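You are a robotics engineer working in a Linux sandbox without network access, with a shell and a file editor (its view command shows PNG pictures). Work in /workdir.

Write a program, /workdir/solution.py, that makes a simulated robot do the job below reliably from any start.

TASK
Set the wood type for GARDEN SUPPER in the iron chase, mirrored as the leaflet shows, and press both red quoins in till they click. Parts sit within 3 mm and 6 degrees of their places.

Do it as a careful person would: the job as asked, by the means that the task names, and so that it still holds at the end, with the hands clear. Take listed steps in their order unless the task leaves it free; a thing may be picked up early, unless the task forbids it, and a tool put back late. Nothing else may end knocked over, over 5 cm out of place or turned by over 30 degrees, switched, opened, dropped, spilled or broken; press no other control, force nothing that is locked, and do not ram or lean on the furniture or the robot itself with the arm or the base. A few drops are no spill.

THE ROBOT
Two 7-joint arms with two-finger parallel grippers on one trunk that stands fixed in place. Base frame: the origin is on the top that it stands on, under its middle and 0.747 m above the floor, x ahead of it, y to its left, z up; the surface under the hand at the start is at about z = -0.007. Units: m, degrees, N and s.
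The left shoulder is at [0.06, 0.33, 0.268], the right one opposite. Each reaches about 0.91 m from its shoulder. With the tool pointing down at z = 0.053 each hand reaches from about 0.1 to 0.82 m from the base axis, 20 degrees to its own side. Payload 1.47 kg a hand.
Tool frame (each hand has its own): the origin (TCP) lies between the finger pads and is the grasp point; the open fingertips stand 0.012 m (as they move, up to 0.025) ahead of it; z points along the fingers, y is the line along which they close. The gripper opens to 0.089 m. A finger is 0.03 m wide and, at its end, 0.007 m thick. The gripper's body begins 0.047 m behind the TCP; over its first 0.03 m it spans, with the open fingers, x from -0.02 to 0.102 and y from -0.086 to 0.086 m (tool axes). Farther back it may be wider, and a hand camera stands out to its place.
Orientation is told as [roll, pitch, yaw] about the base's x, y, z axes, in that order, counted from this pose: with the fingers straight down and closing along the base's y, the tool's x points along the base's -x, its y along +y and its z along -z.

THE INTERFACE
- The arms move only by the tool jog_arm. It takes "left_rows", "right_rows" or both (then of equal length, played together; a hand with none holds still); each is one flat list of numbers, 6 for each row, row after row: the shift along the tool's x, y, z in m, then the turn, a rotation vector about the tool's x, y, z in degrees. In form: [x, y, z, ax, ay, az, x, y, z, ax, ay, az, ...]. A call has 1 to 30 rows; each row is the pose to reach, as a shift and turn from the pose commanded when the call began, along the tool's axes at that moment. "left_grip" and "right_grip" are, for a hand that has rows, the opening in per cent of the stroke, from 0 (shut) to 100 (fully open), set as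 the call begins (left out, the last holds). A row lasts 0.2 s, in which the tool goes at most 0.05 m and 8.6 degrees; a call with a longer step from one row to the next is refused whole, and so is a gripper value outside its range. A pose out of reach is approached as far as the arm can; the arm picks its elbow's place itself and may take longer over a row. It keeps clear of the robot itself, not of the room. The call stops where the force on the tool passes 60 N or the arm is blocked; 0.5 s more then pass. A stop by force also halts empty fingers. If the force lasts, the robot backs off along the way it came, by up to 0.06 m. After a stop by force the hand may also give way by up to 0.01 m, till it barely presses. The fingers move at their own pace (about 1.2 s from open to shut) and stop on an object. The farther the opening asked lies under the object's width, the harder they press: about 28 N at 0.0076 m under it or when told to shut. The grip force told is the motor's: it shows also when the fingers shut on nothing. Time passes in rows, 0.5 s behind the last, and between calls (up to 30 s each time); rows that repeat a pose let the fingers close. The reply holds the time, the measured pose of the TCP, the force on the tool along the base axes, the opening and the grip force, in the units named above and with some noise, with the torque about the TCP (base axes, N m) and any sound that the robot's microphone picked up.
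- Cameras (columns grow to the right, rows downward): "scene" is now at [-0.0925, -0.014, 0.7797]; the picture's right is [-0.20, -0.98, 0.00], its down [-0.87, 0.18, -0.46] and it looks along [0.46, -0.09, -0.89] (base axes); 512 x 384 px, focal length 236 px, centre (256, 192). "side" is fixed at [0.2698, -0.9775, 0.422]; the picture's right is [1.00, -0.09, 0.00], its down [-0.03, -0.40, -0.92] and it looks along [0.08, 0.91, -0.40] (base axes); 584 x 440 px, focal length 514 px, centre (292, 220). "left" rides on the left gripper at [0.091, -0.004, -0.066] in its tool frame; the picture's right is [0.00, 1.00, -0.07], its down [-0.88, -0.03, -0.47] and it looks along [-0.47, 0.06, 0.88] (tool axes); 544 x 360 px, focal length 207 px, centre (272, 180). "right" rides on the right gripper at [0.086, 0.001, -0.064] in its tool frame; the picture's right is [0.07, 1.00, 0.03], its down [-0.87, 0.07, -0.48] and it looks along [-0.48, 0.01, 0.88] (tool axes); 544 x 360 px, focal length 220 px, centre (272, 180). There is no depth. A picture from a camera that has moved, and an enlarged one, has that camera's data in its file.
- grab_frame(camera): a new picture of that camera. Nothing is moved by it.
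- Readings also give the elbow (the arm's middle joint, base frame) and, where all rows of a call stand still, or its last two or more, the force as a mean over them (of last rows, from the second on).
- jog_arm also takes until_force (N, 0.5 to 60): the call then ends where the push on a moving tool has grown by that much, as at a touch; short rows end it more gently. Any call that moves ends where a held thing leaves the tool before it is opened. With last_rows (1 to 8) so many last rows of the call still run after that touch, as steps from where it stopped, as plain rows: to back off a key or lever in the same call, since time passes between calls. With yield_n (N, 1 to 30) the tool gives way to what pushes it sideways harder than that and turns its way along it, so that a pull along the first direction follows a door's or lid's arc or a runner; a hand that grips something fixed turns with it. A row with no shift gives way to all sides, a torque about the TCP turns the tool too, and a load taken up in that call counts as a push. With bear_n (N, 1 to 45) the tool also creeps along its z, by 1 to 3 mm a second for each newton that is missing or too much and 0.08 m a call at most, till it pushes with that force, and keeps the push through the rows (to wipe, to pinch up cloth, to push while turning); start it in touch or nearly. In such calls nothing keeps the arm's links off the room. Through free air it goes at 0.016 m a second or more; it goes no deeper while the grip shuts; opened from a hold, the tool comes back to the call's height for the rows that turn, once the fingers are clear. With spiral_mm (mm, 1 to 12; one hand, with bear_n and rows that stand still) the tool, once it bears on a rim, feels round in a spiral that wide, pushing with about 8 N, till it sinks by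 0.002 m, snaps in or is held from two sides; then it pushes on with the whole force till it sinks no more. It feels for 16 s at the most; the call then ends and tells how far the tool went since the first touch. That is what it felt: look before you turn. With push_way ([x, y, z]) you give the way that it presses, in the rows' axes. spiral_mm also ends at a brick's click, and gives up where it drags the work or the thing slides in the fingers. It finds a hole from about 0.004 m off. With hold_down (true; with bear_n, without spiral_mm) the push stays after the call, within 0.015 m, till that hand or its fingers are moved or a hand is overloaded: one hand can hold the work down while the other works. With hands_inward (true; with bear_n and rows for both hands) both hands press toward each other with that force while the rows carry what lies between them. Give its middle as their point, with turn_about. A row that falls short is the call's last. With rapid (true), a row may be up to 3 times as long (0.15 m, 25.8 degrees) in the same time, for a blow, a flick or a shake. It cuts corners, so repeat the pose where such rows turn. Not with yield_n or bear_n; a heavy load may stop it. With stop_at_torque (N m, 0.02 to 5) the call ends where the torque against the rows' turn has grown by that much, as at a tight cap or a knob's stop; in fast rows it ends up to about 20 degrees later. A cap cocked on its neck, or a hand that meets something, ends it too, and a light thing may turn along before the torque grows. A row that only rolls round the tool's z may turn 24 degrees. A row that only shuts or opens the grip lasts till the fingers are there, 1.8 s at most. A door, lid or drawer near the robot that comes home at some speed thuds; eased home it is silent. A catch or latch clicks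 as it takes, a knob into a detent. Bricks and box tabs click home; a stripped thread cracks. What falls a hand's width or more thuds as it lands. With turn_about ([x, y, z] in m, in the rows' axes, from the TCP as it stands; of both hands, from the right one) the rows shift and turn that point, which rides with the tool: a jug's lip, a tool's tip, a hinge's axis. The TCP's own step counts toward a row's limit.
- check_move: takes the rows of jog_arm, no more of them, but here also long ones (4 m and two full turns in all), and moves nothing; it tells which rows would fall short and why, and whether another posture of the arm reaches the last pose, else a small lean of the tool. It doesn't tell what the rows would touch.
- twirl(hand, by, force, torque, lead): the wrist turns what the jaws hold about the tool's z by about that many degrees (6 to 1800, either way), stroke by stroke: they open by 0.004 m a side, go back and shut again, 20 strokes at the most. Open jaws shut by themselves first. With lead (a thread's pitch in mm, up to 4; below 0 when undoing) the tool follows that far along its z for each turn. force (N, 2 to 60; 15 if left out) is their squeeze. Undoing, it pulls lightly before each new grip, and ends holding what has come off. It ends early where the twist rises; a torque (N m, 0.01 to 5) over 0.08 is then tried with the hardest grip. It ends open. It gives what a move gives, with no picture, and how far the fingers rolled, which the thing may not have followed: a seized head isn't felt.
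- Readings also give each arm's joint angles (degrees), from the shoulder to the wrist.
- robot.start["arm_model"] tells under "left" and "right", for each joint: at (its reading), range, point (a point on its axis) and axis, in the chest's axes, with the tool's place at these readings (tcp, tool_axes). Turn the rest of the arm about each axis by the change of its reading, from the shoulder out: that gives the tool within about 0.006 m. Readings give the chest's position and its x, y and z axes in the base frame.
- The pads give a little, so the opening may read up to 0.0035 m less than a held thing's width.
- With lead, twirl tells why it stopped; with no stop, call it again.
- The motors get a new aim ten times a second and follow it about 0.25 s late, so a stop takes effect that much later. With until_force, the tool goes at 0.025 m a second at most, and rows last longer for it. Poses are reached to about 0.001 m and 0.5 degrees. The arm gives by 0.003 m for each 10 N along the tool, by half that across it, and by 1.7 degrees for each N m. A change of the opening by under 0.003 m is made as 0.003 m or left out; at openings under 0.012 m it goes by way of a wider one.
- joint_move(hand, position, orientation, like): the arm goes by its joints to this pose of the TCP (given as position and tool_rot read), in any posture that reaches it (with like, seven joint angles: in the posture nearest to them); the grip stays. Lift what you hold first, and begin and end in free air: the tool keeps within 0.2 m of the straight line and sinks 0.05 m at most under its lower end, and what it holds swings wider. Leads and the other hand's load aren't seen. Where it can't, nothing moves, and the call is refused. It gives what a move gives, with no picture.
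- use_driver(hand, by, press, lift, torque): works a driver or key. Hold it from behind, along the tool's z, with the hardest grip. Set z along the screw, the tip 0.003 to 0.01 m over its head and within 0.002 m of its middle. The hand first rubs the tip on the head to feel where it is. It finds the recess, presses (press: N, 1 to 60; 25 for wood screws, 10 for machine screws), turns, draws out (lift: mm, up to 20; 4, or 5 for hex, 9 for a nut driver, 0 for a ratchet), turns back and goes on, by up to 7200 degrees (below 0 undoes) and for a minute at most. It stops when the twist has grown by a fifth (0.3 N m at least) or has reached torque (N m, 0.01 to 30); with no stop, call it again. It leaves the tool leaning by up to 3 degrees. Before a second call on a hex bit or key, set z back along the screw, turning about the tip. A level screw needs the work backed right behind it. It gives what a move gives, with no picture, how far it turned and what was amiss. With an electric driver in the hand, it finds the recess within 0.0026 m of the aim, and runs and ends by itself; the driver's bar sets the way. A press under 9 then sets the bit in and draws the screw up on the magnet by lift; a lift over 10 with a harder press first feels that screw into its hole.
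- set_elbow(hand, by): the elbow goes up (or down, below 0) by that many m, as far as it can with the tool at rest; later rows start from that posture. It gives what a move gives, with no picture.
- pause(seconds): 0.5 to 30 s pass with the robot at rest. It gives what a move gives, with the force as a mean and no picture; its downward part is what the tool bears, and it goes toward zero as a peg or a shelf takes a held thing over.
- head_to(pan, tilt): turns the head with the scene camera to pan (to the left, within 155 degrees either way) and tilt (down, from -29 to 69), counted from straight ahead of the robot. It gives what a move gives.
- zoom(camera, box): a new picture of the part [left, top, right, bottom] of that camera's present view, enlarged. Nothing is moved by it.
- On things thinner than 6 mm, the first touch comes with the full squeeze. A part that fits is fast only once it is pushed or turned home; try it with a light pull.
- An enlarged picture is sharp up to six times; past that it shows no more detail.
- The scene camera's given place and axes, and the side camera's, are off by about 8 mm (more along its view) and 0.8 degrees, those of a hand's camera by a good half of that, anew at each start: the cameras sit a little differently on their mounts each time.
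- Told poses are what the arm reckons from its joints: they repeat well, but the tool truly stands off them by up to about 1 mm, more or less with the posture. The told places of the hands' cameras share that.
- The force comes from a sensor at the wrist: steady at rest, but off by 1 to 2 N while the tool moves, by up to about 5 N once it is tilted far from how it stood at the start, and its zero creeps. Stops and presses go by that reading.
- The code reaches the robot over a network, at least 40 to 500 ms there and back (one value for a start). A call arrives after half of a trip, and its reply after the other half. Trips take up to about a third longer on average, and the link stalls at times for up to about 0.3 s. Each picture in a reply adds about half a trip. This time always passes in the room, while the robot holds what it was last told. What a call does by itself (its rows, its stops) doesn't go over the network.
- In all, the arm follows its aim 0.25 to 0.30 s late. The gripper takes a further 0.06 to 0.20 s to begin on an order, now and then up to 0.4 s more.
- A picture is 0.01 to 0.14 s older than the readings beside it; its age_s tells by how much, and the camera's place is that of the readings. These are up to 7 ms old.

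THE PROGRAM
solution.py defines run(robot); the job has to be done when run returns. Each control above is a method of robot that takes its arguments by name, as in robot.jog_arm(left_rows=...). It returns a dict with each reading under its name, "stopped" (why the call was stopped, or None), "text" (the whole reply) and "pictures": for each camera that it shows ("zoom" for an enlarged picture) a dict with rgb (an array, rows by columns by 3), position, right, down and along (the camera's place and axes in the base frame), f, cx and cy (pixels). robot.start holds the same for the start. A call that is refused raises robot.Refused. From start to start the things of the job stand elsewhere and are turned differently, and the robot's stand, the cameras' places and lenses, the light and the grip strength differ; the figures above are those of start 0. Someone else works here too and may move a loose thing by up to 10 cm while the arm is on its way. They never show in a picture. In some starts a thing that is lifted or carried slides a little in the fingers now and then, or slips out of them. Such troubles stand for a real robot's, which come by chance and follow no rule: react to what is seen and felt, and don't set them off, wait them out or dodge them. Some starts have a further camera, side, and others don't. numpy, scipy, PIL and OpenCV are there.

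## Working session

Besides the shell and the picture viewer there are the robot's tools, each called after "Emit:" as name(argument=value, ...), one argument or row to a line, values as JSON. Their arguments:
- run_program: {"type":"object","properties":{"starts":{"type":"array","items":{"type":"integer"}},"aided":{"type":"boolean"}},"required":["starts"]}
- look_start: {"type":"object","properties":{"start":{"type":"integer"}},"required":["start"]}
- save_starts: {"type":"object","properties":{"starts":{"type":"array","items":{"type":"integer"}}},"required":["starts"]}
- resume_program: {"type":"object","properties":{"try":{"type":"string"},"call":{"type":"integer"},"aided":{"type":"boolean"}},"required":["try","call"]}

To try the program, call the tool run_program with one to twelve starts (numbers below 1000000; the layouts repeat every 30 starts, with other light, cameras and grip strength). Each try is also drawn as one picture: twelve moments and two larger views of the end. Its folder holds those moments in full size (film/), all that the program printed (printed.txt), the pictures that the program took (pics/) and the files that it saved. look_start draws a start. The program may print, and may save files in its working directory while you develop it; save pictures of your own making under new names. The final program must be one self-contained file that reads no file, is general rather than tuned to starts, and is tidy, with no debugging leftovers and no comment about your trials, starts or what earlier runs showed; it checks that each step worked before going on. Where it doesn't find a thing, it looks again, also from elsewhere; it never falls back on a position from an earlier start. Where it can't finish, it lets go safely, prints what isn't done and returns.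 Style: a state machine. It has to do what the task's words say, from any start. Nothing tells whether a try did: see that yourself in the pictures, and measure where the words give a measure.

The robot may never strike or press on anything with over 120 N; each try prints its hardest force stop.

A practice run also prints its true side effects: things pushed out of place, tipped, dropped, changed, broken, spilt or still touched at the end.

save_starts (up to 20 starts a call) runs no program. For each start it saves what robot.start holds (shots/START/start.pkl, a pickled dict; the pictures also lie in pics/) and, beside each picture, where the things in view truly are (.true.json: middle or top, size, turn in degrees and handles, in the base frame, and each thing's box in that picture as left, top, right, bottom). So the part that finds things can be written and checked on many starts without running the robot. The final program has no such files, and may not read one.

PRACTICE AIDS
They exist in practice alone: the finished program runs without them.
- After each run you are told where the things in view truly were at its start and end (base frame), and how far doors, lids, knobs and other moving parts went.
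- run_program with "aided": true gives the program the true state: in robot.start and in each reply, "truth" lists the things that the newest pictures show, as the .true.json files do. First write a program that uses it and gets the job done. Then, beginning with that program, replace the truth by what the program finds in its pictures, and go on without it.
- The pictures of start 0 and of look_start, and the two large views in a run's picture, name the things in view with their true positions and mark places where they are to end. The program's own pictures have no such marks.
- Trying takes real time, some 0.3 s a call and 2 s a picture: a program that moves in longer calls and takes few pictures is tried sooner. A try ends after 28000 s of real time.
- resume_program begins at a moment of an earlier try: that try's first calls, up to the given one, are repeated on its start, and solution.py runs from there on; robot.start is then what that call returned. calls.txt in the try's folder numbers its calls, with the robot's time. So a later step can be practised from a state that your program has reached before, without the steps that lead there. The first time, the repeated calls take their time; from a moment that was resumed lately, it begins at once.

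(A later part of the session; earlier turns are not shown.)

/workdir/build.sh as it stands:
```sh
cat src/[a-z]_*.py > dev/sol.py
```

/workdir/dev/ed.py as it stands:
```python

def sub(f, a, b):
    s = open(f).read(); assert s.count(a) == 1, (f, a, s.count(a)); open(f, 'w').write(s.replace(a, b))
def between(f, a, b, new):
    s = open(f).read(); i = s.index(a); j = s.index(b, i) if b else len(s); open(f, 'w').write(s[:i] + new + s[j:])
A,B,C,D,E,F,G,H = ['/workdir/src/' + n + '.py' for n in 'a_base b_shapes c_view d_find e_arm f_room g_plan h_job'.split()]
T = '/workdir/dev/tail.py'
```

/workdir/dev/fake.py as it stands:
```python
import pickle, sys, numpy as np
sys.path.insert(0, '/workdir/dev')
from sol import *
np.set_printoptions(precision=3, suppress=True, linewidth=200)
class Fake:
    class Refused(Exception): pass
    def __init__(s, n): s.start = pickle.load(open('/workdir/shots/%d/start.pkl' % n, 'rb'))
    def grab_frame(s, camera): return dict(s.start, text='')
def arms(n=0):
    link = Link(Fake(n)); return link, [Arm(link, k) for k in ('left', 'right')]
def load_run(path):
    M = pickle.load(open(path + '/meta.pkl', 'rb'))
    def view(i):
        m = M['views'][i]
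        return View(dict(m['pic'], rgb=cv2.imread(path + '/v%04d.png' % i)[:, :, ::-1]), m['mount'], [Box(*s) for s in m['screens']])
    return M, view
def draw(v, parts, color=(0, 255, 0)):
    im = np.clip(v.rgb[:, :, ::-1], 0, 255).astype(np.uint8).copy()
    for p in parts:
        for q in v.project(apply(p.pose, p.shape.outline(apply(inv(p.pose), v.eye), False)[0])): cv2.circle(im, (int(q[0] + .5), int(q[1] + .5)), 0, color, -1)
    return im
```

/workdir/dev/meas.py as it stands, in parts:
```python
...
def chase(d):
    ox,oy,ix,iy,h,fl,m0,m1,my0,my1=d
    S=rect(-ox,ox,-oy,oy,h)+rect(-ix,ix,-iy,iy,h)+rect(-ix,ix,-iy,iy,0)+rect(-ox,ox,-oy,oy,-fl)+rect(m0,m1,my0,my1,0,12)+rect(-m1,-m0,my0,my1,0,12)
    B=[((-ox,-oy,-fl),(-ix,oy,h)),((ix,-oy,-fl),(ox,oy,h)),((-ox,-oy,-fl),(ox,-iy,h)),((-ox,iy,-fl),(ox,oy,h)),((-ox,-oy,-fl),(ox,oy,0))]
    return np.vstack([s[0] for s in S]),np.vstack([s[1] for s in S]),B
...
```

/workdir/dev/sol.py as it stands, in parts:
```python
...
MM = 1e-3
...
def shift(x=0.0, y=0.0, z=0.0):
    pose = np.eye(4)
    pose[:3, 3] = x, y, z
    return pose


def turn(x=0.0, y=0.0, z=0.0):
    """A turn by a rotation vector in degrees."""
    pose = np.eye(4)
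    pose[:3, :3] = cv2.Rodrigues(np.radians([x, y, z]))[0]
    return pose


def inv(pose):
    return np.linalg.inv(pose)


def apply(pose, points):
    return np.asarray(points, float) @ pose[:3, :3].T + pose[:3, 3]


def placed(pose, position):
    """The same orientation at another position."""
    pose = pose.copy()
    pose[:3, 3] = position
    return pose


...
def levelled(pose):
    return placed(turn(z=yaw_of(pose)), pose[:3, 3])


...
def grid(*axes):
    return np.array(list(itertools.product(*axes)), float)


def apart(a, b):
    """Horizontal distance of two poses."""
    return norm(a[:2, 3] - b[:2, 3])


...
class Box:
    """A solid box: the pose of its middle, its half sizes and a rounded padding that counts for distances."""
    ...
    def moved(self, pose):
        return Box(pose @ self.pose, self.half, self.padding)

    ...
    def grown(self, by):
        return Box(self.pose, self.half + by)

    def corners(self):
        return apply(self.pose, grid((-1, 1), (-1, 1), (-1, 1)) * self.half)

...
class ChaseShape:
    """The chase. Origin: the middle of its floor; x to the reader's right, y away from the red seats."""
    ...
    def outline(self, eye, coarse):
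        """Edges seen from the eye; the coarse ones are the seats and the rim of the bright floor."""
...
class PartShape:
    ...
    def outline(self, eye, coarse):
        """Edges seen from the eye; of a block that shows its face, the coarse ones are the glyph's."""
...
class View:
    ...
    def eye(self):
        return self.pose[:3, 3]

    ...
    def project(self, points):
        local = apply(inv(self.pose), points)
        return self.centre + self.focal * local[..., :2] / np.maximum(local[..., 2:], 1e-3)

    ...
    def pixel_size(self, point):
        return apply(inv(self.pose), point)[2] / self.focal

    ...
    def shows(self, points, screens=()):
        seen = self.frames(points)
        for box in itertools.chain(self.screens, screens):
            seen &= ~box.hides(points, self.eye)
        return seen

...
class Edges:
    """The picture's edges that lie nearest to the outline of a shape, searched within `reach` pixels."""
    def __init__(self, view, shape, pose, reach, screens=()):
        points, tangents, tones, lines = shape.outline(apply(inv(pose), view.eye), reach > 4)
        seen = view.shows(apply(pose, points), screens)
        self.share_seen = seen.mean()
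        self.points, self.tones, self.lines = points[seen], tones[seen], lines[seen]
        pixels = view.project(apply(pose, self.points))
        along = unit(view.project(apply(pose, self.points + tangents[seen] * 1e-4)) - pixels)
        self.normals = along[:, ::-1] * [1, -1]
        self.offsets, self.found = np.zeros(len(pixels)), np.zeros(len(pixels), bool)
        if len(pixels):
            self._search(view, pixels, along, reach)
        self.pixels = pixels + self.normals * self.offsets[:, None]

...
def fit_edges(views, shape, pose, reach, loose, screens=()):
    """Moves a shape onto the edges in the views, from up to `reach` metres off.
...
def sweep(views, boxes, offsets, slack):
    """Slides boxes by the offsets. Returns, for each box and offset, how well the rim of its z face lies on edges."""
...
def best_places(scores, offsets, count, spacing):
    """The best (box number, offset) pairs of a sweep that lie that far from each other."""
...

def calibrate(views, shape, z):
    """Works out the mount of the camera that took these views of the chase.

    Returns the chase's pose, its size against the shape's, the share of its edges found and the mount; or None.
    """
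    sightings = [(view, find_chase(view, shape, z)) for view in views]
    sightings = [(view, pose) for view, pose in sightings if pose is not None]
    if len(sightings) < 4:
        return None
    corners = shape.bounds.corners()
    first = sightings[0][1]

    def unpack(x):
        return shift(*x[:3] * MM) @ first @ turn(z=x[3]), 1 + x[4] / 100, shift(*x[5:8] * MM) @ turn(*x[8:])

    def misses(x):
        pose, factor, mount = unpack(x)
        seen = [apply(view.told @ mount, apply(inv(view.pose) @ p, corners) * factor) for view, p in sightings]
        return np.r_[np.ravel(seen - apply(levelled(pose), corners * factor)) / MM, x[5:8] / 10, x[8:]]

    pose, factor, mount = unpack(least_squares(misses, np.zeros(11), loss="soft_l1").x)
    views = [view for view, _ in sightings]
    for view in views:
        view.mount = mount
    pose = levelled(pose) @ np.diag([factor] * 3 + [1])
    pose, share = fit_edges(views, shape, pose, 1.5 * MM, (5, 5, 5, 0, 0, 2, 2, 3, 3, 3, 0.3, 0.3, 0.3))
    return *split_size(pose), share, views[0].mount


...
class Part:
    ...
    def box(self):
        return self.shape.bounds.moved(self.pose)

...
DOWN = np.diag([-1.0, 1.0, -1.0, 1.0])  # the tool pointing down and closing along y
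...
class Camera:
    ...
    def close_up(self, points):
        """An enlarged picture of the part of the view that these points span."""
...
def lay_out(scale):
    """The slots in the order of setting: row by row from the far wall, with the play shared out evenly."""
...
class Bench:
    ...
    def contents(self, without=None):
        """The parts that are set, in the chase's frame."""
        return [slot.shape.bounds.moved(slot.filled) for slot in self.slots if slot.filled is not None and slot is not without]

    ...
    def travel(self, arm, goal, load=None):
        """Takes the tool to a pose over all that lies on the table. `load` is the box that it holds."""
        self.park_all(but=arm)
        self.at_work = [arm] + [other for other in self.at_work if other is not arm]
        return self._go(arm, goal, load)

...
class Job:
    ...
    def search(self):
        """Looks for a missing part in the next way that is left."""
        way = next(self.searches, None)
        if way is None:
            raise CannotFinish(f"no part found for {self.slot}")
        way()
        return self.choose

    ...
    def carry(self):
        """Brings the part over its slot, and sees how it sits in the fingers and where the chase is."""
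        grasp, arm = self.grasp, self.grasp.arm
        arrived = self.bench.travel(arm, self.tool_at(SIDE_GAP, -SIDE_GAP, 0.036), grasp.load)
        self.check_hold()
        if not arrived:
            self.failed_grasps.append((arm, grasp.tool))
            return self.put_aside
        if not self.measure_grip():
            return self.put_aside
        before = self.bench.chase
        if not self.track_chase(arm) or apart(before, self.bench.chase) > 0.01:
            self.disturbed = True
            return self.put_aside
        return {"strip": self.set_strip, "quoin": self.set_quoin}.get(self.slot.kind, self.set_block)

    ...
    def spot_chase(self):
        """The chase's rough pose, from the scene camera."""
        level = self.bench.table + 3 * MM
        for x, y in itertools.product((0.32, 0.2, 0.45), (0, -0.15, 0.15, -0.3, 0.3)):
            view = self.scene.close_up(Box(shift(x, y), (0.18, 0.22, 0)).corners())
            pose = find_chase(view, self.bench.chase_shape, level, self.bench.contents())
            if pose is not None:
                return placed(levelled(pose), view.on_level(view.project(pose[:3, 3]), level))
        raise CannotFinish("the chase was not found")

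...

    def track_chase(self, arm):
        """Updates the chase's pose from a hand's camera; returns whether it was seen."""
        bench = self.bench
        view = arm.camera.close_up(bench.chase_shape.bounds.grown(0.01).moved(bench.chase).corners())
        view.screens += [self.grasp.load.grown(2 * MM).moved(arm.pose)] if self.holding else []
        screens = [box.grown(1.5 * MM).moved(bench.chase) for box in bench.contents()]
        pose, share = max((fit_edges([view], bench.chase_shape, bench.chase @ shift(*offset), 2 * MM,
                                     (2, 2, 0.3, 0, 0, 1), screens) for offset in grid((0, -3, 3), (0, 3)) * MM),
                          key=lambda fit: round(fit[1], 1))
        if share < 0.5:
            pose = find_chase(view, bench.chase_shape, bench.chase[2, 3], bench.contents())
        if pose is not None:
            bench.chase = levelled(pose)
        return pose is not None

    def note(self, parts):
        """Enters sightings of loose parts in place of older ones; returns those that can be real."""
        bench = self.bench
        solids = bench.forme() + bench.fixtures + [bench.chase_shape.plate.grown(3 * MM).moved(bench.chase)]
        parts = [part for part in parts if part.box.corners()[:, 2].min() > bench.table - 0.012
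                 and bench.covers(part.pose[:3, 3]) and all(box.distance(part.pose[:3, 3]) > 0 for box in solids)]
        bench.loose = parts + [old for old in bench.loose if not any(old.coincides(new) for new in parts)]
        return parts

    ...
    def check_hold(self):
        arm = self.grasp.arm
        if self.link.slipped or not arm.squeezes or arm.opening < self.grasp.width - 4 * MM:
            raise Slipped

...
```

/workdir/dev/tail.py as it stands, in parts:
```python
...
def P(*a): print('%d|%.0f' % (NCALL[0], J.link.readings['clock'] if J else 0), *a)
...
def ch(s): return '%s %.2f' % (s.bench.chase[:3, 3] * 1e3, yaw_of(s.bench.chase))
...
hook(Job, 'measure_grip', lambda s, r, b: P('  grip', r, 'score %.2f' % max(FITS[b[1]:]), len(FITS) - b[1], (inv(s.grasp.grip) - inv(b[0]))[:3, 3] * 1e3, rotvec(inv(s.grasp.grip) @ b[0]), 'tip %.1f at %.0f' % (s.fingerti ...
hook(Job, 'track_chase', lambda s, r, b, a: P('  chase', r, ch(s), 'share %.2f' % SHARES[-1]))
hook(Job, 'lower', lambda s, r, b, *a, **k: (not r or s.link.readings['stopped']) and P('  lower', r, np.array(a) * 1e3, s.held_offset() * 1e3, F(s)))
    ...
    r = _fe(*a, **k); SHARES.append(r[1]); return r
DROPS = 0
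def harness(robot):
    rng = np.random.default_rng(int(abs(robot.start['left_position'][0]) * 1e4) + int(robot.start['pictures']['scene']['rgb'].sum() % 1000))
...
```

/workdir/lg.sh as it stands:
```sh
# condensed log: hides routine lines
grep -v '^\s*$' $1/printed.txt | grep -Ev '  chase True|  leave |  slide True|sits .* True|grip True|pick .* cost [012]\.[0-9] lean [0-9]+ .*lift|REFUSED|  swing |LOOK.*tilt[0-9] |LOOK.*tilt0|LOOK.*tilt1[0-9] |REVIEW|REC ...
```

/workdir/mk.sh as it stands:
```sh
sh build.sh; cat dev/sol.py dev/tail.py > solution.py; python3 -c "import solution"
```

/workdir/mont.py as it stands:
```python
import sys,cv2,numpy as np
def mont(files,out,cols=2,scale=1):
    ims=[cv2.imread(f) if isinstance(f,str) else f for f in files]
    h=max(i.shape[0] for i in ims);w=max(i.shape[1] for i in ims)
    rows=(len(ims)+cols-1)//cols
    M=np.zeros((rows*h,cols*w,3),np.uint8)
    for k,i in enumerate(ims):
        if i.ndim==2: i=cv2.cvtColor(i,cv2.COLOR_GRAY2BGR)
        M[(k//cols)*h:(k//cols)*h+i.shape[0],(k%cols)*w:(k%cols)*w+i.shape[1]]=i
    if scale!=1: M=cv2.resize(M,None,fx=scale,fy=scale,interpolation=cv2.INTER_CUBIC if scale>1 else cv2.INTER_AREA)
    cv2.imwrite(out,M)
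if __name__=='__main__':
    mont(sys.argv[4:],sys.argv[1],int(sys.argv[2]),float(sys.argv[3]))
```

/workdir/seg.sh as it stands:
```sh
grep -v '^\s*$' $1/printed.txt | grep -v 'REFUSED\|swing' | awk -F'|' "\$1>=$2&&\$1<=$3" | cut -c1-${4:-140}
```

View /tmp/m.png

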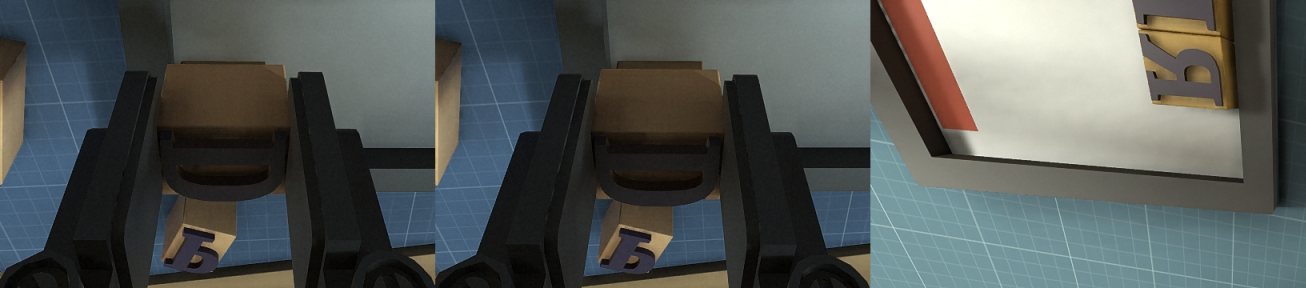

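```bash
cd /workdir/dev && cat > cshow.py <<'E'
from fake import *
import re
def chase_log(d):
    out=[]
    for l in open(d+'/printed.txt'):
        m=re.match(r'(\d+)\|\d+ +(chase \w+|cal right \S+) \[(.*?)\] (\S+)',l)
        if m: out.append((int(m[1]),shift(*np.array(m[3].split(),float)*MM)@turn(z=float(m[4]))))
    return out
if __name__=='__main__':
    ims=[]
    for a in sys.argv[1:]:
        r,n=a.split(':'); d='/workdir/runs/'+r; n=int(n); M,view=load_run(d); v=view(n); L=chase_log(d); sh=ChaseShape(M['scale'])
        i=[k for k,(c,_) in enumerate(L) if c==n][0]; im=np.clip(v.rgb[:,:,::-1],0,255).astype(np.uint8).copy()
        for pose,col in ((L[i-1][1],(0,255,0)),(L[i][1],(0,0,255))):
            for q in v.project(apply(pose,sh.outline(apply(inv(pose),v.eye),False)[0])): cv2.circle(im,(int(q[0]+.5),int(q[1]+.5)),1,col,-1)
        print(a,[(np.round((inv(L[i-1][1])@p)[:2,3]*1e3,1).tolist(),round(float(s),2)) for p,s in (fit_edges([v],sh,L[i-1][1]@shift(*o),2*MM,(2,2,.3,0,0,1)) for o in grid((0,-3,3),(0,3))*MM)])
        ims.append(cv2.resize(im,(544,360)))
    cv2.imwrite('/tmp/m.png',np.hstack(ims))
E
python3 cshow.py 025_start49:68 025_start49:167; cd ..; for d in runs/02[45]*; do grep -h ' chase \|cal right' $d/printed.txt | sed 's/\[ */[/' | awk -v d=$d '{n=split($0,a,/[][]/); split(a[2],p," "); if (NR>1 && (p[1]-x)^2+(p[2]-y)^2>4) s=s" "$1":"sprintf("%.1f,%.1f",p[1]-x,p[2]-y); x=p[1]; y=p[2]} END{if (s) print d, substr(s,1,200)}'; done
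```

```text
025_start49:68 [([0.1, -0.1], 0.49), ([0.9, 2.1], 0.14), ([-4.1, -0.1], 0.54), ([-2.9, 3.1], 0.13), ([1.8, -0.1], 0.54), ([3.2, 1.9], 0.24)]
025_start49:167 [([0.8, 0.3], 0.59), ([0.6, 3.3], 0.18), ([-1.9, 0.3], 0.6), ([-2.7, 1.5], 0.23), ([3.4, 0.3], 0.59), ([3.6, 3.6], 0.24)]
runs/024_start38  155|263:2.2,-1.3 202|353:-2.1,-0.5 288|514:1.8,1.2 310|556:-0.9,-2.3 371|662:0.5,2.9 395|707:-0.3,-3.6 622|1077:-0.6,2.1 627|1081:-1.1,-2.3
runs/025_start26  717|1390:-1.7,-3.0 765|1479:-0.1,3.2
runs/025_start33  742|1421:2.3,4.0 762|1457:2.4,-1.2
runs/025_start49  68|125:-0.3,4.1 236|428:-0.3,2.7 260|462:0.0,4.2
```

View /tmp/m.png

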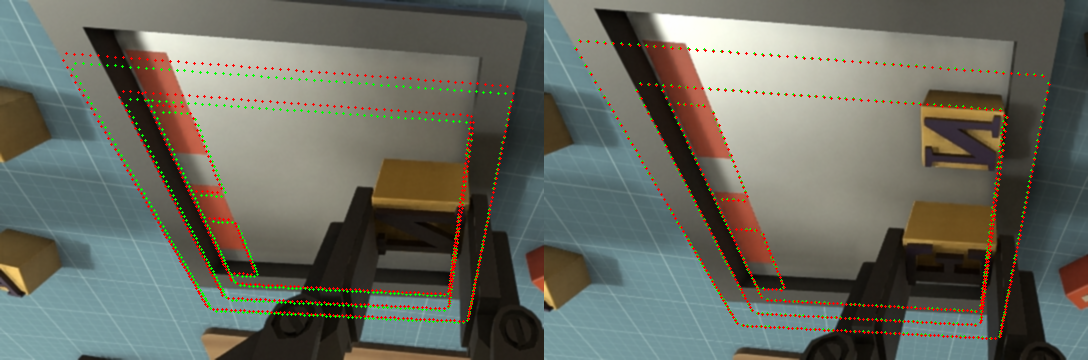

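```bash
cd /workdir && python3 - <<'E'
import sys; sys.path.insert(0,'dev')
from ed import *
sub(C, """        self.share_seen = seen.mean()
        self.points, self.tones, self.lines = points[seen], tones[seen], lines[seen]
""", """        self.points, self.tangents, self.tones, self.lines = points[seen], tangents[seen], tones[seen], lines[seen]
""")
sub(C, "self.points + tangents[seen] * 1e-4", "self.points + self.tangents * 1e-4")
sub(C, '''def calibrate(views''', '''def fit_chase(view, shape, guess, contents):
    """The chase, moved onto the edges; and the share found of its edges along x or along y, whichever is less."""
    screens = [box.grown(1.5 * MM).moved(guess) for box in contents]
    pose, _ = fit_edges([view], shape, guess, 2.5 * MM, (2, 2, 0.3, 0, 0, 1), screens)
    edges = Edges(view, shape, pose, 2.5, screens)
    hits = edges.hits(max(0.9, 0.45 * MM / view.pixel_size(pose[:3, 3])))
    return pose, min(hits[along].sum() / max(along.sum(), 20) for along in abs(edges.tangents[:, :2].T) > 0.5)


def follow_chase(view, shape, last, contents):
    """The chase's pose near the last one, or farther off if it has been moved; or None."""
    fits = [fit_chase(view, shape, last, contents)]
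    if fits[0][1] < 0.8:
        fits += [fit_chase(view, shape, last @ shift(*offset), contents) for offset in grid((-3, 3), (-3, 3)) * MM]
    if max(share for _, share in fits) < 0.6:
        poses = [last @ turn(z=yaw) for yaw in range(-15, 16, 3)]
        offsets = grid(*[np.arange(-0.11, 0.11, 3 * MM)] * 2, [0])
        scores = sum(sweep([view], [Box(pose, (*half, shape.height)) for pose in poses], offsets, 2 * MM)
                     for half in (shape.inner, shape.outer))
        fits += [fit_chase(view, shape, shift(*offset) @ poses[number], contents)
                 for number, offset in best_places(scores, offsets, 12, 5 * MM)]
    pose, share = max(fits, key=lambda fit: fit[1] + 0.05 * (fit is fits[0]))
    return pose if share > 0.5 else None


def calibrate(views''')
between(H, "        screens = [box.grown(1.5 * MM).moved(bench.chase) for box in bench.contents()]\n        pose, share = max(", "        if pose is not None:\n            bench.chase = levelled(pose)", "        pose = follow_chase(view, bench.chase_shape, bench.chase, bench.contents())\n")
E
grep -n share_seen src/*.py; sh build.sh; cd dev; cat > crun.py <<'E'
from cshow import *
import glob, sol, time
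from multiprocessing import Pool
def cases(d):
    M,view=load_run(d); slots=lay_out(M['scale']); out=[]; prev=''; k=0; last=None
    for l in open(d+'/printed.txt'):
        m=re.search(r'LOOK \S+ \(row (\d), place (\d)',l)
        if m: k=[i for i,s in enumerate(slots) if (s.row+1,s.column+1)==(int(m[1]),int(m[2]))][0]
        m=re.match(r'(\d+)\|\d+ +(chase \w+|cal right \S+) \[(.*?)\] (\S+)',l)
        if m:
            p=shift(*np.array(m[3].split(),float)*MM)@turn(z=float(m[4]))
            if last is not None: out.append((int(m[1]),last,p,k,' grip ' in prev))
            last=p
        prev=l
    return M,view,slots,out
def work(d):
    M,view,slots,cs=cases(d); sh=ChaseShape(M['scale']); res=[]; rng=np.random.default_rng(1)
    for n,last,p,k,hold in cs[:40]:
        v=view(n); cont=[s.shape.bounds.moved(s.pose) for s in slots[:k+(not hold)]]
        if hold: v.screens.append(slots[k].shape.bounds.grown(2*MM).moved(last@shift(.0035,-.0035,.036)@slots[k].pose))
        q=follow_chase(v,sh,last,cont); s=fit_chase(v,sh,p if q is None else q,cont)[1]
        off=np.roll([rng.choice([-1,1])*rng.choice([6,10,14,30,70,100]),rng.choice([0,0,20])],rng.integers(2))*MM
        t=time.process_time(); r=follow_chase(v,sh,p@shift(*off),cont); t=time.process_time()-t
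        res.append((d[-11:],n,hold,s,-1 if q is None else apart(q,p)/MM,-1 if r is None else apart(r,p if q is None else q)/MM,0 if r is None else fit_chase(v,sh,r,cont)[1],t))
    return res
if __name__=='__main__':
    R=sum(Pool(2).map(work,[d for d in sorted(glob.glob('/workdir/runs/025*')+glob.glob('/workdir/runs/024_start3[489]')+glob.glob('/workdir/runs/024_start4[27]')) if d[-2:] not in('49',)],1),[])
    pickle.dump(R,open('crun.pkl','wb')); A=np.array([r[2:] for r in R],float)
    for h in (0,1):
        B=A[A[:,0]==h]; print('hold',h,len(B),'share pct',np.percentile(B[:,1],[1,5,25,50]),'lost',(B[:,2]<0).sum(),'shifted: lost',(B[:,3]<0).sum(),'wrong',(B[:,3]>2).sum(),'t',B[:,5].mean())
    for r in [r for r in R if r[4]<0 or r[4]>1.2 or r[5]>2][:30]: print('%s:%d %d share %.2f d %.1f | shifted d %.1f %.2f'%r[:7])
E
time python3 crun.py
```

```text
hold 0 202 share pct [0.612 0.745 0.951 1.   ] lost 0 shifted: lost 0 wrong 44 t 1.1075643036584157
hold 1 318 share pct [0.672 0.789 0.92  0.962] lost 1 shifted: lost 29 wrong 32 t 1.1061725165974838
024_start34:677 1 share 0.48 d 3.1 | shifted d 14.3 0.80
024_start34:744 1 share 1.00 d 0.0 | shifted d 5.0 0.64
024_start38:66 1 share 0.99 d 1.9 | shifted d 1.8 0.99
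024_start38:371 1 share 0.95 d 3.8 | shifted d -1.0 0.00
024_start38:594 1 share 0.62 d 3.1 | shifted d -1.0 0.00
024_start38:610 0 share 0.89 d 0.0 | shifted d 5.3 0.58
024_start38:622 0 share 0.59 d 0.0 | shifted d 71.7 0.51
024_start38:627 0 share 1.00 d 1.7 | shifted d 0.0 1.00
024_start39:94 1 share 0.95 d 0.0 | shifted d 14.4 0.63
024_start39:508 1 share 0.94 d 0.1 | shifted d 68.0 0.50
024_start39:560 1 share 0.83 d 20.3 | shifted d 14.8 0.64
024_start39:598 1 share 0.88 d 0.0 | shifted d 99.0 0.70
024_start39:623 1 share 0.79 d 6.7 | shifted d 33.3 0.70
024_start39:641 0 share 1.00 d 0.0 | shifted d 69.8 0.77
024_start39:646 0 share 0.99 d 0.1 | shifted d 20.9 0.65
024_start39:651 0 share 1.00 d 0.1 | shifted d 10.2 0.61
024_start39:656 0 share 1.00 d 0.0 | shifted d 104.1 0.82
024_start39:661 0 share 0.79 d 0.0 | shifted d 15.4 0.83
024_start39:666 0 share 0.78 d 1.9 | shifted d 20.8 0.66
024_start42:234 1 share 0.90 d 0.0 | shifted d 16.2 0.54
024_start42:367 1 share 0.93 d 0.0 | shifted d 100.8 0.61
024_start42:775 0 share 0.97 d 0.0 | shifted d 27.5 0.53
024_start42:865 0 share 1.00 d 0.1 | shifted d 13.9 0.96
024_start42:870 0 share 0.96 d 0.0 | shifted d 43.0 0.49
024_start42:875 0 share 1.00 d 0.1 | shifted d 71.2 0.98
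024_start47:591 1 share 0.96 d 0.0 | shifted d 14.6 0.82
024_start47:629 1 share 0.74 d 0.0 | shifted d 100.0 0.66
024_start47:683 1 share 0.96 d 0.1 | shifted d 43.7 0.57
024_start47:728 0 share 0.65 d 0.5 | shifted d 19.0 0.79
025_start14:205 1 share 1.00 d 0.0 | shifted d 13.2 0.64/workdir/dev/sol.py:565: RuntimeWarning: divide by zero encountered in divide
  columns, rows = (np.clip((local[k] / local[2] * view.focal + float(view.centre[k]) + 0.5) * shrink + 1,

real	5m28.540s
user	10m33.784s
sys	0m10.773s
```

```bash
cd /workdir && python3 - <<'E'
import sys; sys.path.insert(0,'dev')
from ed import *
between(C, "def follow_chase(", "def calibrate(views", '''def follow_chase(view, shape, last, contents):
    """The best fit of the chase close to its last pose."""
    fits = [fit_chase(view, shape, last, contents)]
    if fits[0][1] < 0.85:
        fits += [fit_chase(view, shape, last @ shift(*offset), contents) for offset in grid((-3, 3), (-3, 3)) * MM]
    return max(fits, key=lambda fit: fit[1] + 0.05 * (fit is fits[0]))


def search_chase(view, shape, last, contents):
    """The best fit of a chase that may have been moved from its last pose; the view has to show most of it."""
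    poses = [last @ turn(z=yaw) for yaw in range(-24, 25, 3)]
    offsets = grid(*[np.arange(-0.11, 0.11, 3 * MM)] * 2, [0])
    scores = sum(sweep([view], [Box(pose, (*half, shape.height)) for pose in poses], offsets, 2 * MM)
                 for half in (shape.inner, shape.outer))
    fits = [fit_chase(view, shape, shift(*offset) @ poses[number], contents)
            for number, offset in best_places(scores, offsets, 16, 5 * MM)]
    return max(follow_chase(view, shape, last, contents), *fits, key=lambda fit: fit[1] + 0.1 * (apart(fit[0], last) < 5 * MM))


''')
between(H, "    def track_chase(self, arm):", "    def note(self, parts):", '''    def track_chase(self, arm):
        """Updates the chase's pose from a hand's camera, in doubt from higher up; returns whether it was seen."""
        bench, load, start = self.bench, self.grasp.load if self.holding else None, inv(self.bench.chase) @ arm.aim

        def fitted(method, margin):
            view = arm.camera.close_up(bench.chase_shape.bounds.grown((margin, margin, 0)).moved(bench.chase).corners())
            view.screens += [load.grown(2 * MM).moved(arm.pose)] if load else []
            return method(view, bench.chase_shape, bench.chase, bench.contents())

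        pose, share = fitted(follow_chase, 0.015)
        high = placed(levelled(arm.aim @ DOWN) @ DOWN, bench.chase[:3, 3] + (0, 0, 0.2))
        raised = share < 0.82 and bench.travel(arm, high, load)
        if raised:
            found, share = fitted(search_chase, 0.08)
            pose = pose if apart(pose, found) < 1.5 * MM else found
        if share < 0.5:
            return False
        bench.chase = levelled(pose)
        return not (raised and load) or bench.travel(arm, bench.chase @ start, load)

''')
sub(H, """        if not self.track_chase(arm) or apart(before, self.bench.chase) > 0.01:
            self.disturbed = True
""", """        tracked = self.track_chase(arm)
        self.check_hold()
        if not tracked or apart(before, self.bench.chase) > 0.01:
            self.disturbed = True
""")
sub(C, "(local[k] / local[2] * view.focal", "(local[k] / depths * view.focal")
sub(C, """            columns, rows = (np.clip((local""", """            depths = np.maximum(local[2], 1 * MM)
            columns, rows = (np.clip((local""")
sub(T, "P('  chase', r, ch(s), 'share %.2f' % SHARES[-1]))", "(P('  chase', r, ch(s), 'share', ' HIGH '.join('%.2f' % x for x in CS)), CS.clear()))")
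sub(T, "DROPS = 0\n", """CS = []; _fc = follow_chase; _sc = search_chase
def follow_chase(*a):
    r = _fc(*a); CS.append(r[1]); return r
def search_chase(*a):
    r = _sc(*a); CS[-1] = r[1]; return r
DROPS = 0
""")
E
sed -i "s/'  chase True|/'  chase True.*share [0-9.]*\$|/" lg.sh; sh mk.sh; cd dev; cat > srun.py <<'E'
from crun import *
def work(d):
    M,view,slots,cs=cases(d); sh=ChaseShape(M['scale']); res=[]; rng=np.random.default_rng(2); last=-100
    for n in sorted(M['views']):
        c=[c for c in cs if c[0]<=n+4]
        if not c or n<last+12: continue
        _,_,p,k,hold=c[-1]; v=view(n); pts=apply(p,sh.outline(apply(inv(p),v.eye),False)[0])
        if v.shows(pts).mean()<.7 or v.eye[2]<.17 or v.eye[2]>.5: continue
        last=n; cont=[s.shape.bounds.moved(s.pose) for s in slots[:k+1]]
        off=np.roll([rng.choice([-1,1])*rng.choice([6,10,14,30,70,100]),rng.choice([0,0,20])],rng.integers(2))*MM
        r,s=search_chase(v,sh,p@shift(*off)@turn(z=rng.uniform(-10,10)*rng.integers(2)),cont); r0,s0=search_chase(v,sh,p,cont)
        res.append((d[-11:],n,k,s,apart(r,p)/MM,s0,apart(r0,p)/MM))
        if len(res)>5: break
    return res
if __name__=='__main__':
    R=sum(Pool(2).map(work,[d for d in sorted(glob.glob('/workdir/runs/02[245]*')) if d[-11:]!='025_start49'],1),[])
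    print(len(R),np.percentile([r[3] for r in R],[0,5,50]),np.percentile([r[2] for r in R],[25,50,75]))
    for r in R:
        if r[4]>2.5 or r[6]>2.5 or r[3]<.65: print('%s:%d k%d shifted %.2f d %.1f | same %.2f d %.1f'%r)
E
time python3 srun.py
```

```text
145 [0.573 0.739 0.989] [ 7. 10. 17.]
024_start33:510 k14 shifted 0.84 d 13.3 | same 0.93 d 0.3
024_start38:622 k19 shifted 0.57 d 23.9 | same 0.58 d 2.4
024_start50:724 k19 shifted 0.73 d 49.5 | same 0.97 d 0.0
024_start50:739 k19 shifted 0.76 d 14.5 | same 0.81 d 1.0
025_start14:844 k16 shifted 0.72 d 15.2 | same 0.67 d 1.5
025_start24:770 k19 shifted 0.98 d 46.1 | same 0.96 d 0.0
025_start33:583 k16 shifted 0.86 d 69.1 | same 0.82 d 0.1
025_start37:636 k18 shifted 0.91 d 20.3 | same 0.81 d 0.0
025_start37:684 k18 shifted 0.71 d 19.5 | same 0.77 d 0.1
025_start40:362 k9 shifted 0.90 d 48.9 | same 0.88 d 0.0
025_start40:686 k17 shifted 0.71 d 14.6 | same 0.80 d 0.1
real	3m30.486s
user	6m43.696s
sys	0m6.779s
```

```bash
cd /workdir && sh seg.sh runs/025_start37 560 603 150; echo; sh lg.sh runs/025_start14 | head -24
```

```text
564|1009   grip True score 0.91 1 [-0.5 -0.4  0.5] [ 0.1  0.1 -0.2] tip 6.3 at -1 0 err[-0.2 -0.3  0.4] y-0 T0
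565|1009   chase True [341.7 -39.8   1.1] -77.09 share 0.28
567|1016   slide True [ -1.  -16.3   9.7] [ 0.7  0.3 -0.1]
569|1019   leave [  0.1 -16.3   4.8] [-0.1  0.1  0.1]
573|1024   sits strip True 0.99 [ -0.3 -16.5   0. ] [ 0.   0.  -0.4]
581|1038   push None [-27.9   9.8][-0.1  1.4]* [-27.5  10.2][0.4 0.5]* [-22.7   9.8][0.5 0.4]* 1.6
587|1045   chase True [341.9 -40.    1.1] -77.14 share 0.25
587|1045   sits strip True 0.56 [-0.4  0.5 -0.3] [-0.  -0.2 -0.1]
593|1057 LOOK quoin (row 7, place 1) -> quoin 0.96 [ 420 -426    9] yaw126 tilt0
598|1069   pick right cost 0.8 lean 0 open 7.0 w 50.6/50.4 -> lift
602|1074   grip True score 0.93 1 [-0.5  0.1  1.3] [-0.1  2.1 -0.2] tip 13.9 at -1 2
603|1074   chase True [341.7 -39.4   1.1] -77.06 share 0.33

185|341   CHECK_ROW
236|448   pick left cost 1.1 lean 30 open 7.0 w 18.8/18.7 -> aside 1
317|580   CHECK_ROW
417|763   STOP joint_move stopped (right hand): the held thing left the tool
417|763   NOGO right [300.1 -18.6  77.8] [70.6 45.   0.8 73.9 -1.2 60.9 33.9] [ 52.3   0.9   0.  144.    0.   35.1 133.9]
440|810   tumbled [269.8 288.7] P 0.82 [263 341  16] yaw150 tilt90 UNFACED err[ 0.2 -0.1 -0.9] y-180 T90
440|810   CHECK_ROW
465|856   CHECK_ROW
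481|884   tumbled [262.7 340.9] P 0.84 [263 341  16] yaw-29 tilt90 err[ 0.1 -0.2 -1.5] y1 T90
481|884 LOOK P 5.3 -> P 0.84 [263 341  16] yaw-29 tilt90 err[ 0.1 -0.2 -1.5] y1 T90
490|914   pick left cost 1.5 lean 30 open 7.0 w 22.9/22.9 -> aside 1
515|955   STOP joint_move stopped (left hand): the held thing left the tool
515|955   NOGO left [299.8 -19.1  77.6] [ 12.6   1.2  14.2 142.1  -1.   36.8 137.7] [ 55.5   5.8   0.  137.8   0.   36.4 154.
527|981   tumbled [416.2 155.2] P 0.94 [463 234  16] yaw114 tilt90 UNFACED err[ 0.  -0.9 -1.2] y-179 T90
527|981   CHECK_ROW
540|1004   tumbled [463.  233.7] P 0.84 [463 233  16] yaw-68 tilt90 err[ 0.1 -1.2 -1.1] y-1 T90
540|1004 LOOK P 5.3 -> P 0.84 [463 233  16] yaw-68 tilt90 err[ 0.1 -1.2 -1.1] y-1 T90
548|1023   pick left cost 2.7 lean 30 open 7.0 w 88.7/22.9 -> inspect
556|1035   tumbled [463.  233.4] P 0.83 [463 233  16] yaw-68 tilt90 err[ 0.1 -1.2 -1. ] y-1 T90
556|1035 LOOK P 5.3 -> P 0.83 [463 233  16] yaw-68 tilt90 err[ 0.1 -1.2 -1. ] y-1 T90
564|1052   pick left cost 5.7 lean 30 open 7.0 w 88.7/22.9 -> inspect
572|1063   tumbled [463.1 233.4] P 0.81 [463 234  16] yaw-69 tilt90 err[ 0.1 -1.1 -1. ] y-2 T90
572|1063 LOOK P 5.3 -> P 0.81 [463 234  16] yaw-69 tilt90 err[ 0.1 -1.1 -1. ] y-2 T90
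577|1086   pick left cost 0.8 lean 0 open 7.0 w 22.9/22.9 -> aside 0
```

```bash
cd /workdir && sh lg.sh runs/025_start14 110 | sed -n '25,200p' | grep -v 'tumbled\|NOGO' | head -44; echo; grep -h ' push ' runs/02[45]*/printed.txt | sed 's/[][*]/ /g' | awk '{print $1,$4,$5,$8,$12}' | awk '{k=($3>8.8?"wall":"floor")" "sprintf("%.0f",$5); h[k]++} END{for(k in h) print k":"h[k]}' | sort -k1,1 -k2,2n | tr '\n' ' '; echo; grep -h 'sits strip' runs/02[45]*/printed.txt | awk '{h[$4" "sprintf("%.1f",$5)]++} END{for(k in h) print k":"h[k]}' | sort | tr '\n' ' '
```

```text
594|1122 LOOK P 5.3 -> P 0.88 [420 220  16] yaw-60 tilt90 err[-0.7 -0.1 -1.1] y-0 T90
599|1138   pick left cost 1.6 lean 30 open 7.0 w 22.9/22.9 -> aside 1
637|1203   pick left cost 0.8 lean 0 open 7.0 w 88.4/22.9 -> plan
641|1213   pick left cost 0.8 lean 0 open 7.0 w 88.4/22.9 -> plan
644|1222   pick right cost 1.0 lean 0 open 7.0 w 88.4/22.9 -> plan
648|1232   pick right cost 0.8 lean 0 open 7.0 w 88.4/22.9 -> plan
650|1237   pick right cost 1.2 lean 0 open 7.0 w 88.4/28.1 -> plan
654|1247   pick right cost 1.2 lean 0 open 7.0 w 88.4/28.1 -> plan
661|1263   pick right cost 1.4 lean 15 open 7.0 w 22.9/22.9 -> aside 1
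729|1368   lower False [ 3.5 -3.5 11.9] [ 3.5 -3.9 22.1] [-0.2  0.1  0. ]
729|1368   BACK_OUT
742|1386   CHECK_ROW
747|1391   sits R False 0.18 [-2.   1.  -0.1] [-2.1  0.7 -6.7]
752|1394   sits R False 0.18 [-1.6  0.6 -0.4] [1.4 0.3 0.2]
752|1394   TAKEBACK R 5.1
752|1394   TAKEBACK E 5.2
752|1394   TAKEBACK P 5.3
752|1394   TAKEBACK P 5.4
752|1394   TAKEBACK U 5.5
756|1398 LOOK R 5.1 -> None
762|1426 LOOK R 5.1 -> None
775|1466   pick right cost 2.5 lean 15 open 2.5 w 28.1/28.1 -> aside 1
792|1495 LOOK R 5.1 -> strip 0.67 [291 -24  13] yaw99 tilt3
801|1522   pick right cost 3.7 lean 0 open 2.5 w 28.1/28.1 -> aside 1
823|1563   pick right cost 3.8 lean 0 open 2.5 w 28.1/28.1 -> aside 1
842|1605 LOOK R 5.1 -> None
856|1672 LOOK R 5.1 -> None
879|1761   pick left cost 4.2 lean 0 open 4.5 w 18.8/18.7 -> aside 1
889|1774   STOP jog_arm stopped in row 9 (left hand): the arm was blocked (forearm on something outside)
895|1782   UNFOLD [ 11.8  -8.2   1.6 152.6  -6.   33.  110.4] [ 11.6  -9.    1.9 153.6  -6.8  31.6 111.8]
900|1788   STOP jog_arm stopped in row 9 (left hand): the arm was blocked (forearm on something outside)
917|1818 LOOK R 5.1 -> None
928|1858   pick left cost 4.1 lean 0 open 4.5 w 18.8/18.7 -> aside 1
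950|1900   pick left cost 1.2 lean 0 open 7.0 w 51.3/51.5 -> aside 1
955|1908   STOP jog_arm stopped in row 7 (left hand): the arm was blocked (forearm on something outside)
960|1915   STOP jog_arm stopped in row 7 (left hand): the arm was blocked (forearm on something outside)
981|1951   CHECK_ROW
1002|1983   lower False [ 3.5 -3.5  1.2] [ 2.6 -2.8 11.6] [-0.   0.4  0.1]
1002|1983   BACK_OUT
1015|2003   CHECK_ROW
1036|2033   lower False [ 3.5 -3.5  1.2] [ 3.7 -3.3 11.5] [ 0.1  0.3 -0.6]
1036|2033   BACK_OUT
1049|2053   CHECK_ROW
1076|2101   CHECK_ROW

floor -14:16 floor -13:34 floor -12:3 floor -11:1 floor -8:3 floor -7:5 floor -6:8 floor -5:14 floor -4:10 floor -3:1 wall -23:1 wall -7:3 wall -6:10 wall -5:4 
True 0.4:1 True 0.5:17 True 0.6:16 True 0.7:20 True 0.8:42 True 0.9:37 True 1.0:60 
```

```bash
cd /workdir && sh seg.sh runs/025_start14 600 730 140 | grep -v PUT_ASIDE; grep '^6[345][0-9]|.*\(REFUSED\|swing\)' runs/025_start14/printed.txt | cut -c1-200 | head -5; python3 mont.py /tmp/m.png 3 0.8 $(ls runs/025_start14/v07[0-4]*.png | awk 'NR==1||NR==2||NR==6||NR==9||NR==10||NR==11'); ls runs/025_start14/v07[0-4]*.png | tr '\n' ' ' | sed 's/runs.025_start14.//g'
```

```text
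613|1160 LOOK P (row 5, place 3) -> P 0.82 [420 220  10] yaw-60 tilt0 err[-0.8  0.3 -2.5] y-0 T0
618|1170   pick left cost 0.8 lean 0 open 7.0 w 28.4/28.1 -> lift
623|1176   grip True score 0.74 45 [ 0.1 -0.4 -2.3] [-0.2 -1.3 -0.3] tip 9.8 at 7 1 err[-1.4  0.7 -0.6] y-0 T1
624|1176   chase True [323.7 -19.    4.2] -82.24 share 0.44
626|1184   slide True [-1.4 -3.6  2.8] [ 1.2  0.5 -0.2]
627|1185   leave [-1.3 -3.6  2.7] [ 0.8  0.4 -0.2]
631|1190   sits P True 0.82 [-0.4 -3.5  0. ] [ 0.   0.  -0.3]
635|1198 LOOK P (row 5, place 4) -> P 0.83 [90  3  4] yaw-43 tilt0 err[-0.3  0.5 -3. ] y0 T0
637|1203   SHORT check_move left hand would fall short: row 1 (row 1: the arm would meet the robot's body; short by 0.035 m and 0.0 degrees;
637|1203   pick left cost 0.8 lean 0 open 7.0 w 88.4/22.9 -> plan
641|1213   SHORT check_move left hand would fall short: row 1 (row 1: the arm would meet the robot's body; short by 0.035 m and 0.0 degrees;
641|1213   pick left cost 0.8 lean 0 open 7.0 w 88.4/22.9 -> plan
644|1222   SHORT check_move right hand would fall short: row 1 (row 1: the arm would meet the robot's body; short by 0.035 m and 0.0 degrees
644|1222   pick right cost 1.0 lean 0 open 7.0 w 88.4/22.9 -> plan
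648|1232   SHORT check_move right hand would fall short: row 1 (row 1: the arm would meet the robot's body; short by 0.035 m and 0.0 degrees
648|1232   pick right cost 0.8 lean 0 open 7.0 w 88.4/22.9 -> plan
650|1237   SHORT check_move right hand would fall short: row 1 (row 1: the arm would meet the robot's body; short by 0.035 m and 0.0 degrees
650|1237   pick right cost 1.2 lean 0 open 7.0 w 88.4/28.1 -> plan
654|1247   SHORT check_move right hand would fall short: row 1 (row 1: the arm would meet the robot's body; short by 0.035 m and 0.0 degrees
654|1247   pick right cost 1.2 lean 0 open 7.0 w 88.4/28.1 -> plan
661|1263   pick right cost 1.4 lean 15 open 7.0 w 22.9/22.9 -> aside 1
675|1282 LOOK P (row 5, place 4) -> P 0.92 [159  41   7] yaw-60 tilt0 err[-0.5 -0.5  0.1] y-0 T0
680|1292   pick right cost 0.8 lean 0 open 7.0 w 28.1/28.1 -> lift
685|1298   grip True score 0.74 45 [-0.4  0.  -0.2] [-0.  -0.   0.1] tip 12.1 at 6 0 err[-0.3 -0.4  0.3] y-0 T0
686|1298   chase True [324.6 -19.4   5.5] -82.19 share 0.37
688|1306   slide True [-1.5 -3.7  1. ] [ 1.2 -0.1 -1.1]
689|1306   leave [-1.5 -3.7  1. ] [ 1.  -0.  -1.3]
693|1311   sits P True 0.88 [-1.2 -3.5  0. ] [ 0.   0.  -0.1]
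697|1316 LOOK U (row 5, place 5) -> U 0.89 [ 411 -179   13] yaw-7 tilt0 err[-0.6 -0.5  0.5] y-0 T0
702|1326   pick right cost 0.8 lean 0 open 7.0 w 28.1/28.1 -> lift
706|1331   grip True score 0.75 45 [ 2.3  0.2 -1.4] [ 0.4  1.8 -0. ] tip 10.9 at 8 2 err[-0.1  2.2  2.1] y0 T0
707|1331   chase True [324.4 -19.2   5.8] -82.16 share 0.29
709|1338   slide True [-3.8 -3.6  2.2] [ 1.1  0.1 -0.5]
710|1339   leave [-3.8 -3.5  2. ] [1.  0.1 1.3]
714|1345   sits U True 0.88 [-1.4 -4.1  0. ] [ 0.   0.  -0.1]
718|1349 LOOK S (row 5, place 6) -> S 0.92 [ 499 -266   13] yaw-160 tilt0 err[-0.1  0.4  0.5] y0 T0
723|1360   pick right cost 0.9 lean 0 open 7.0 w 28.1/28.1 -> lift
727|1364   grip True score 0.69 45 [ 0.5 -0.1 -0.2] [-0.3 -0.1 -0.1] tip 11.9 at 8 0 err[-0.3  0.2  0.6] y-0 T0
728|1364   chase True [323.3 -19.    5.6] -81.79 share 0.34
729|1368   lower False [ 3.5 -3.5 11.9] [ 3.5 -3.9 22.1] [-0.2  0.1  0. ]
729|1368   BACK_OUT
v0706.png v0707.png v0714.png v0716.png v0718.png v0727.png v0728.png v0740.png v0742.png v0744.png v0746.png v0747.png v0749.png 
```

View /tmp/m.png

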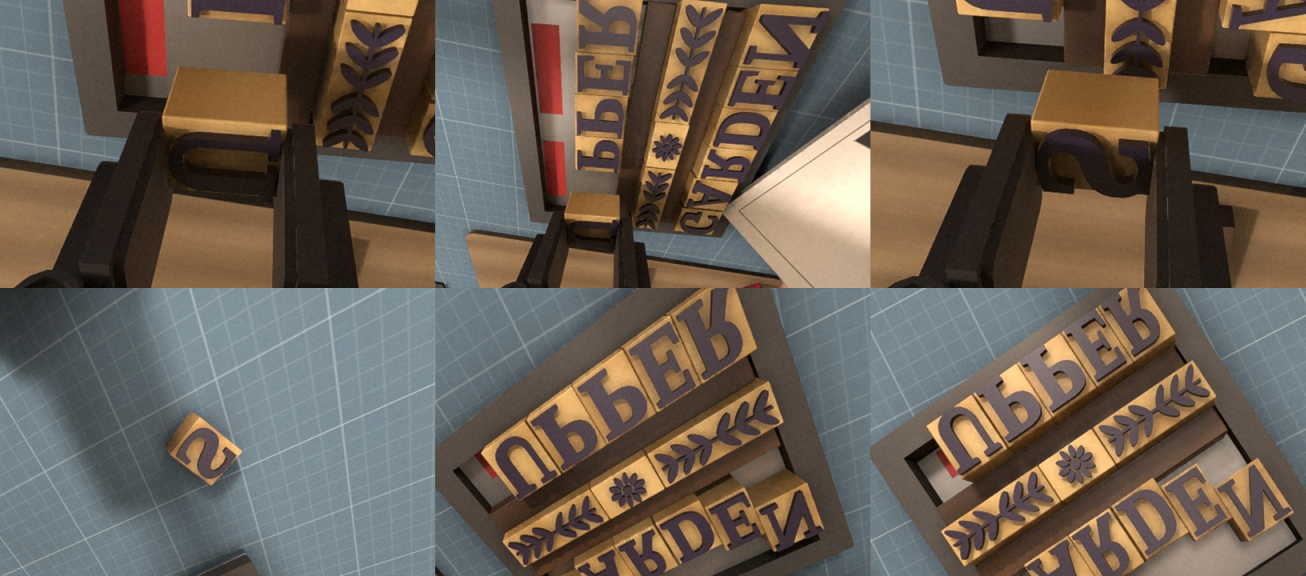

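```bash
cd /workdir && ls runs/025_start14 | grep -v '^v0\|^v1' | tr '\n' ' '; ls runs/025_start14/film | tr '\n' ' '; grep -E '^ *(71[0-9]|72[0-9])\b' runs/025_start14/calls.txt | cut -c1-230; grep '^7[12][0-9]|.*\(REFUSED\|swing\)' runs/025_start14/printed.txt | cut -c1-220; python3 mont.py /tmp/m.png 3 0.7 runs/025_start14/v0714.png runs/025_start14/v0716.png runs/025_start14/v0728.png
```

```text
calls.txt film film.png meta.pkl pics printed.txt solution.py 00_0s.png 01_40s.png 02_124s.png 03_200s.png 04_388s.png 05_606s.png 06_832s.png 07_1030s.png 08_1417s.png 09_1759s.png 10_2282s.png 11_2520s.png 710 1339.2 s jog_arm
711 1340.8 s jog_arm
712 1342.8 s jog_arm
713 1344.7 s jog_arm
714 1344.7 s zoom
715 1347.3 s joint_move
716 1347.4 s zoom
717 1349.2 s joint_move
718 1349.2 s zoom
719 1354.2 s joint_move
720 1354.3 s check_move
721 1355.9 s jog_arm
722 1358.7 s jog_arm
723 1360.2 s jog_arm
724 1361.6 s jog_arm
725 1363.4 s joint_move
726 1364.4 s jog_arm
727 1364.5 s zoom
728 1365.7 s zoom
729 1368.1 s jog_arm
715|1347   swing None [ 39.4  -6.    9.4 148.3  -0.8  38.4 -48.6] [  4.9   0.6   0.  134.3  -2.5  44.7 -91.1] [ 17.6   0.7 -12.5 134.2  -2.   44.7 -91.4]
```

View /tmp/m.png

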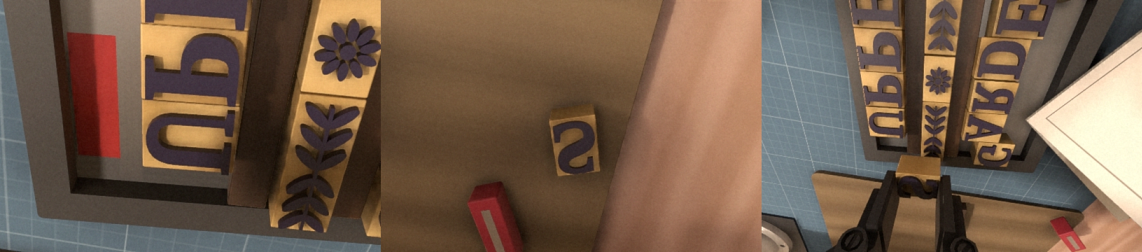

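```bash
cd /workdir && cat > solution.py <<'E'
def run(robot):
    r = robot.grab_frame(camera="scene")
    print(r["right_position"], r["left_position"])
    for t in r.get("truth") or []:
        if any(k in t["name"] for k in ("chase", " d ", " n ", " g ", "daisy")): print(t["name"], [round(x, 4) for x in t["centre"]], t["yaw"])
E
```

```text
(no output)
```

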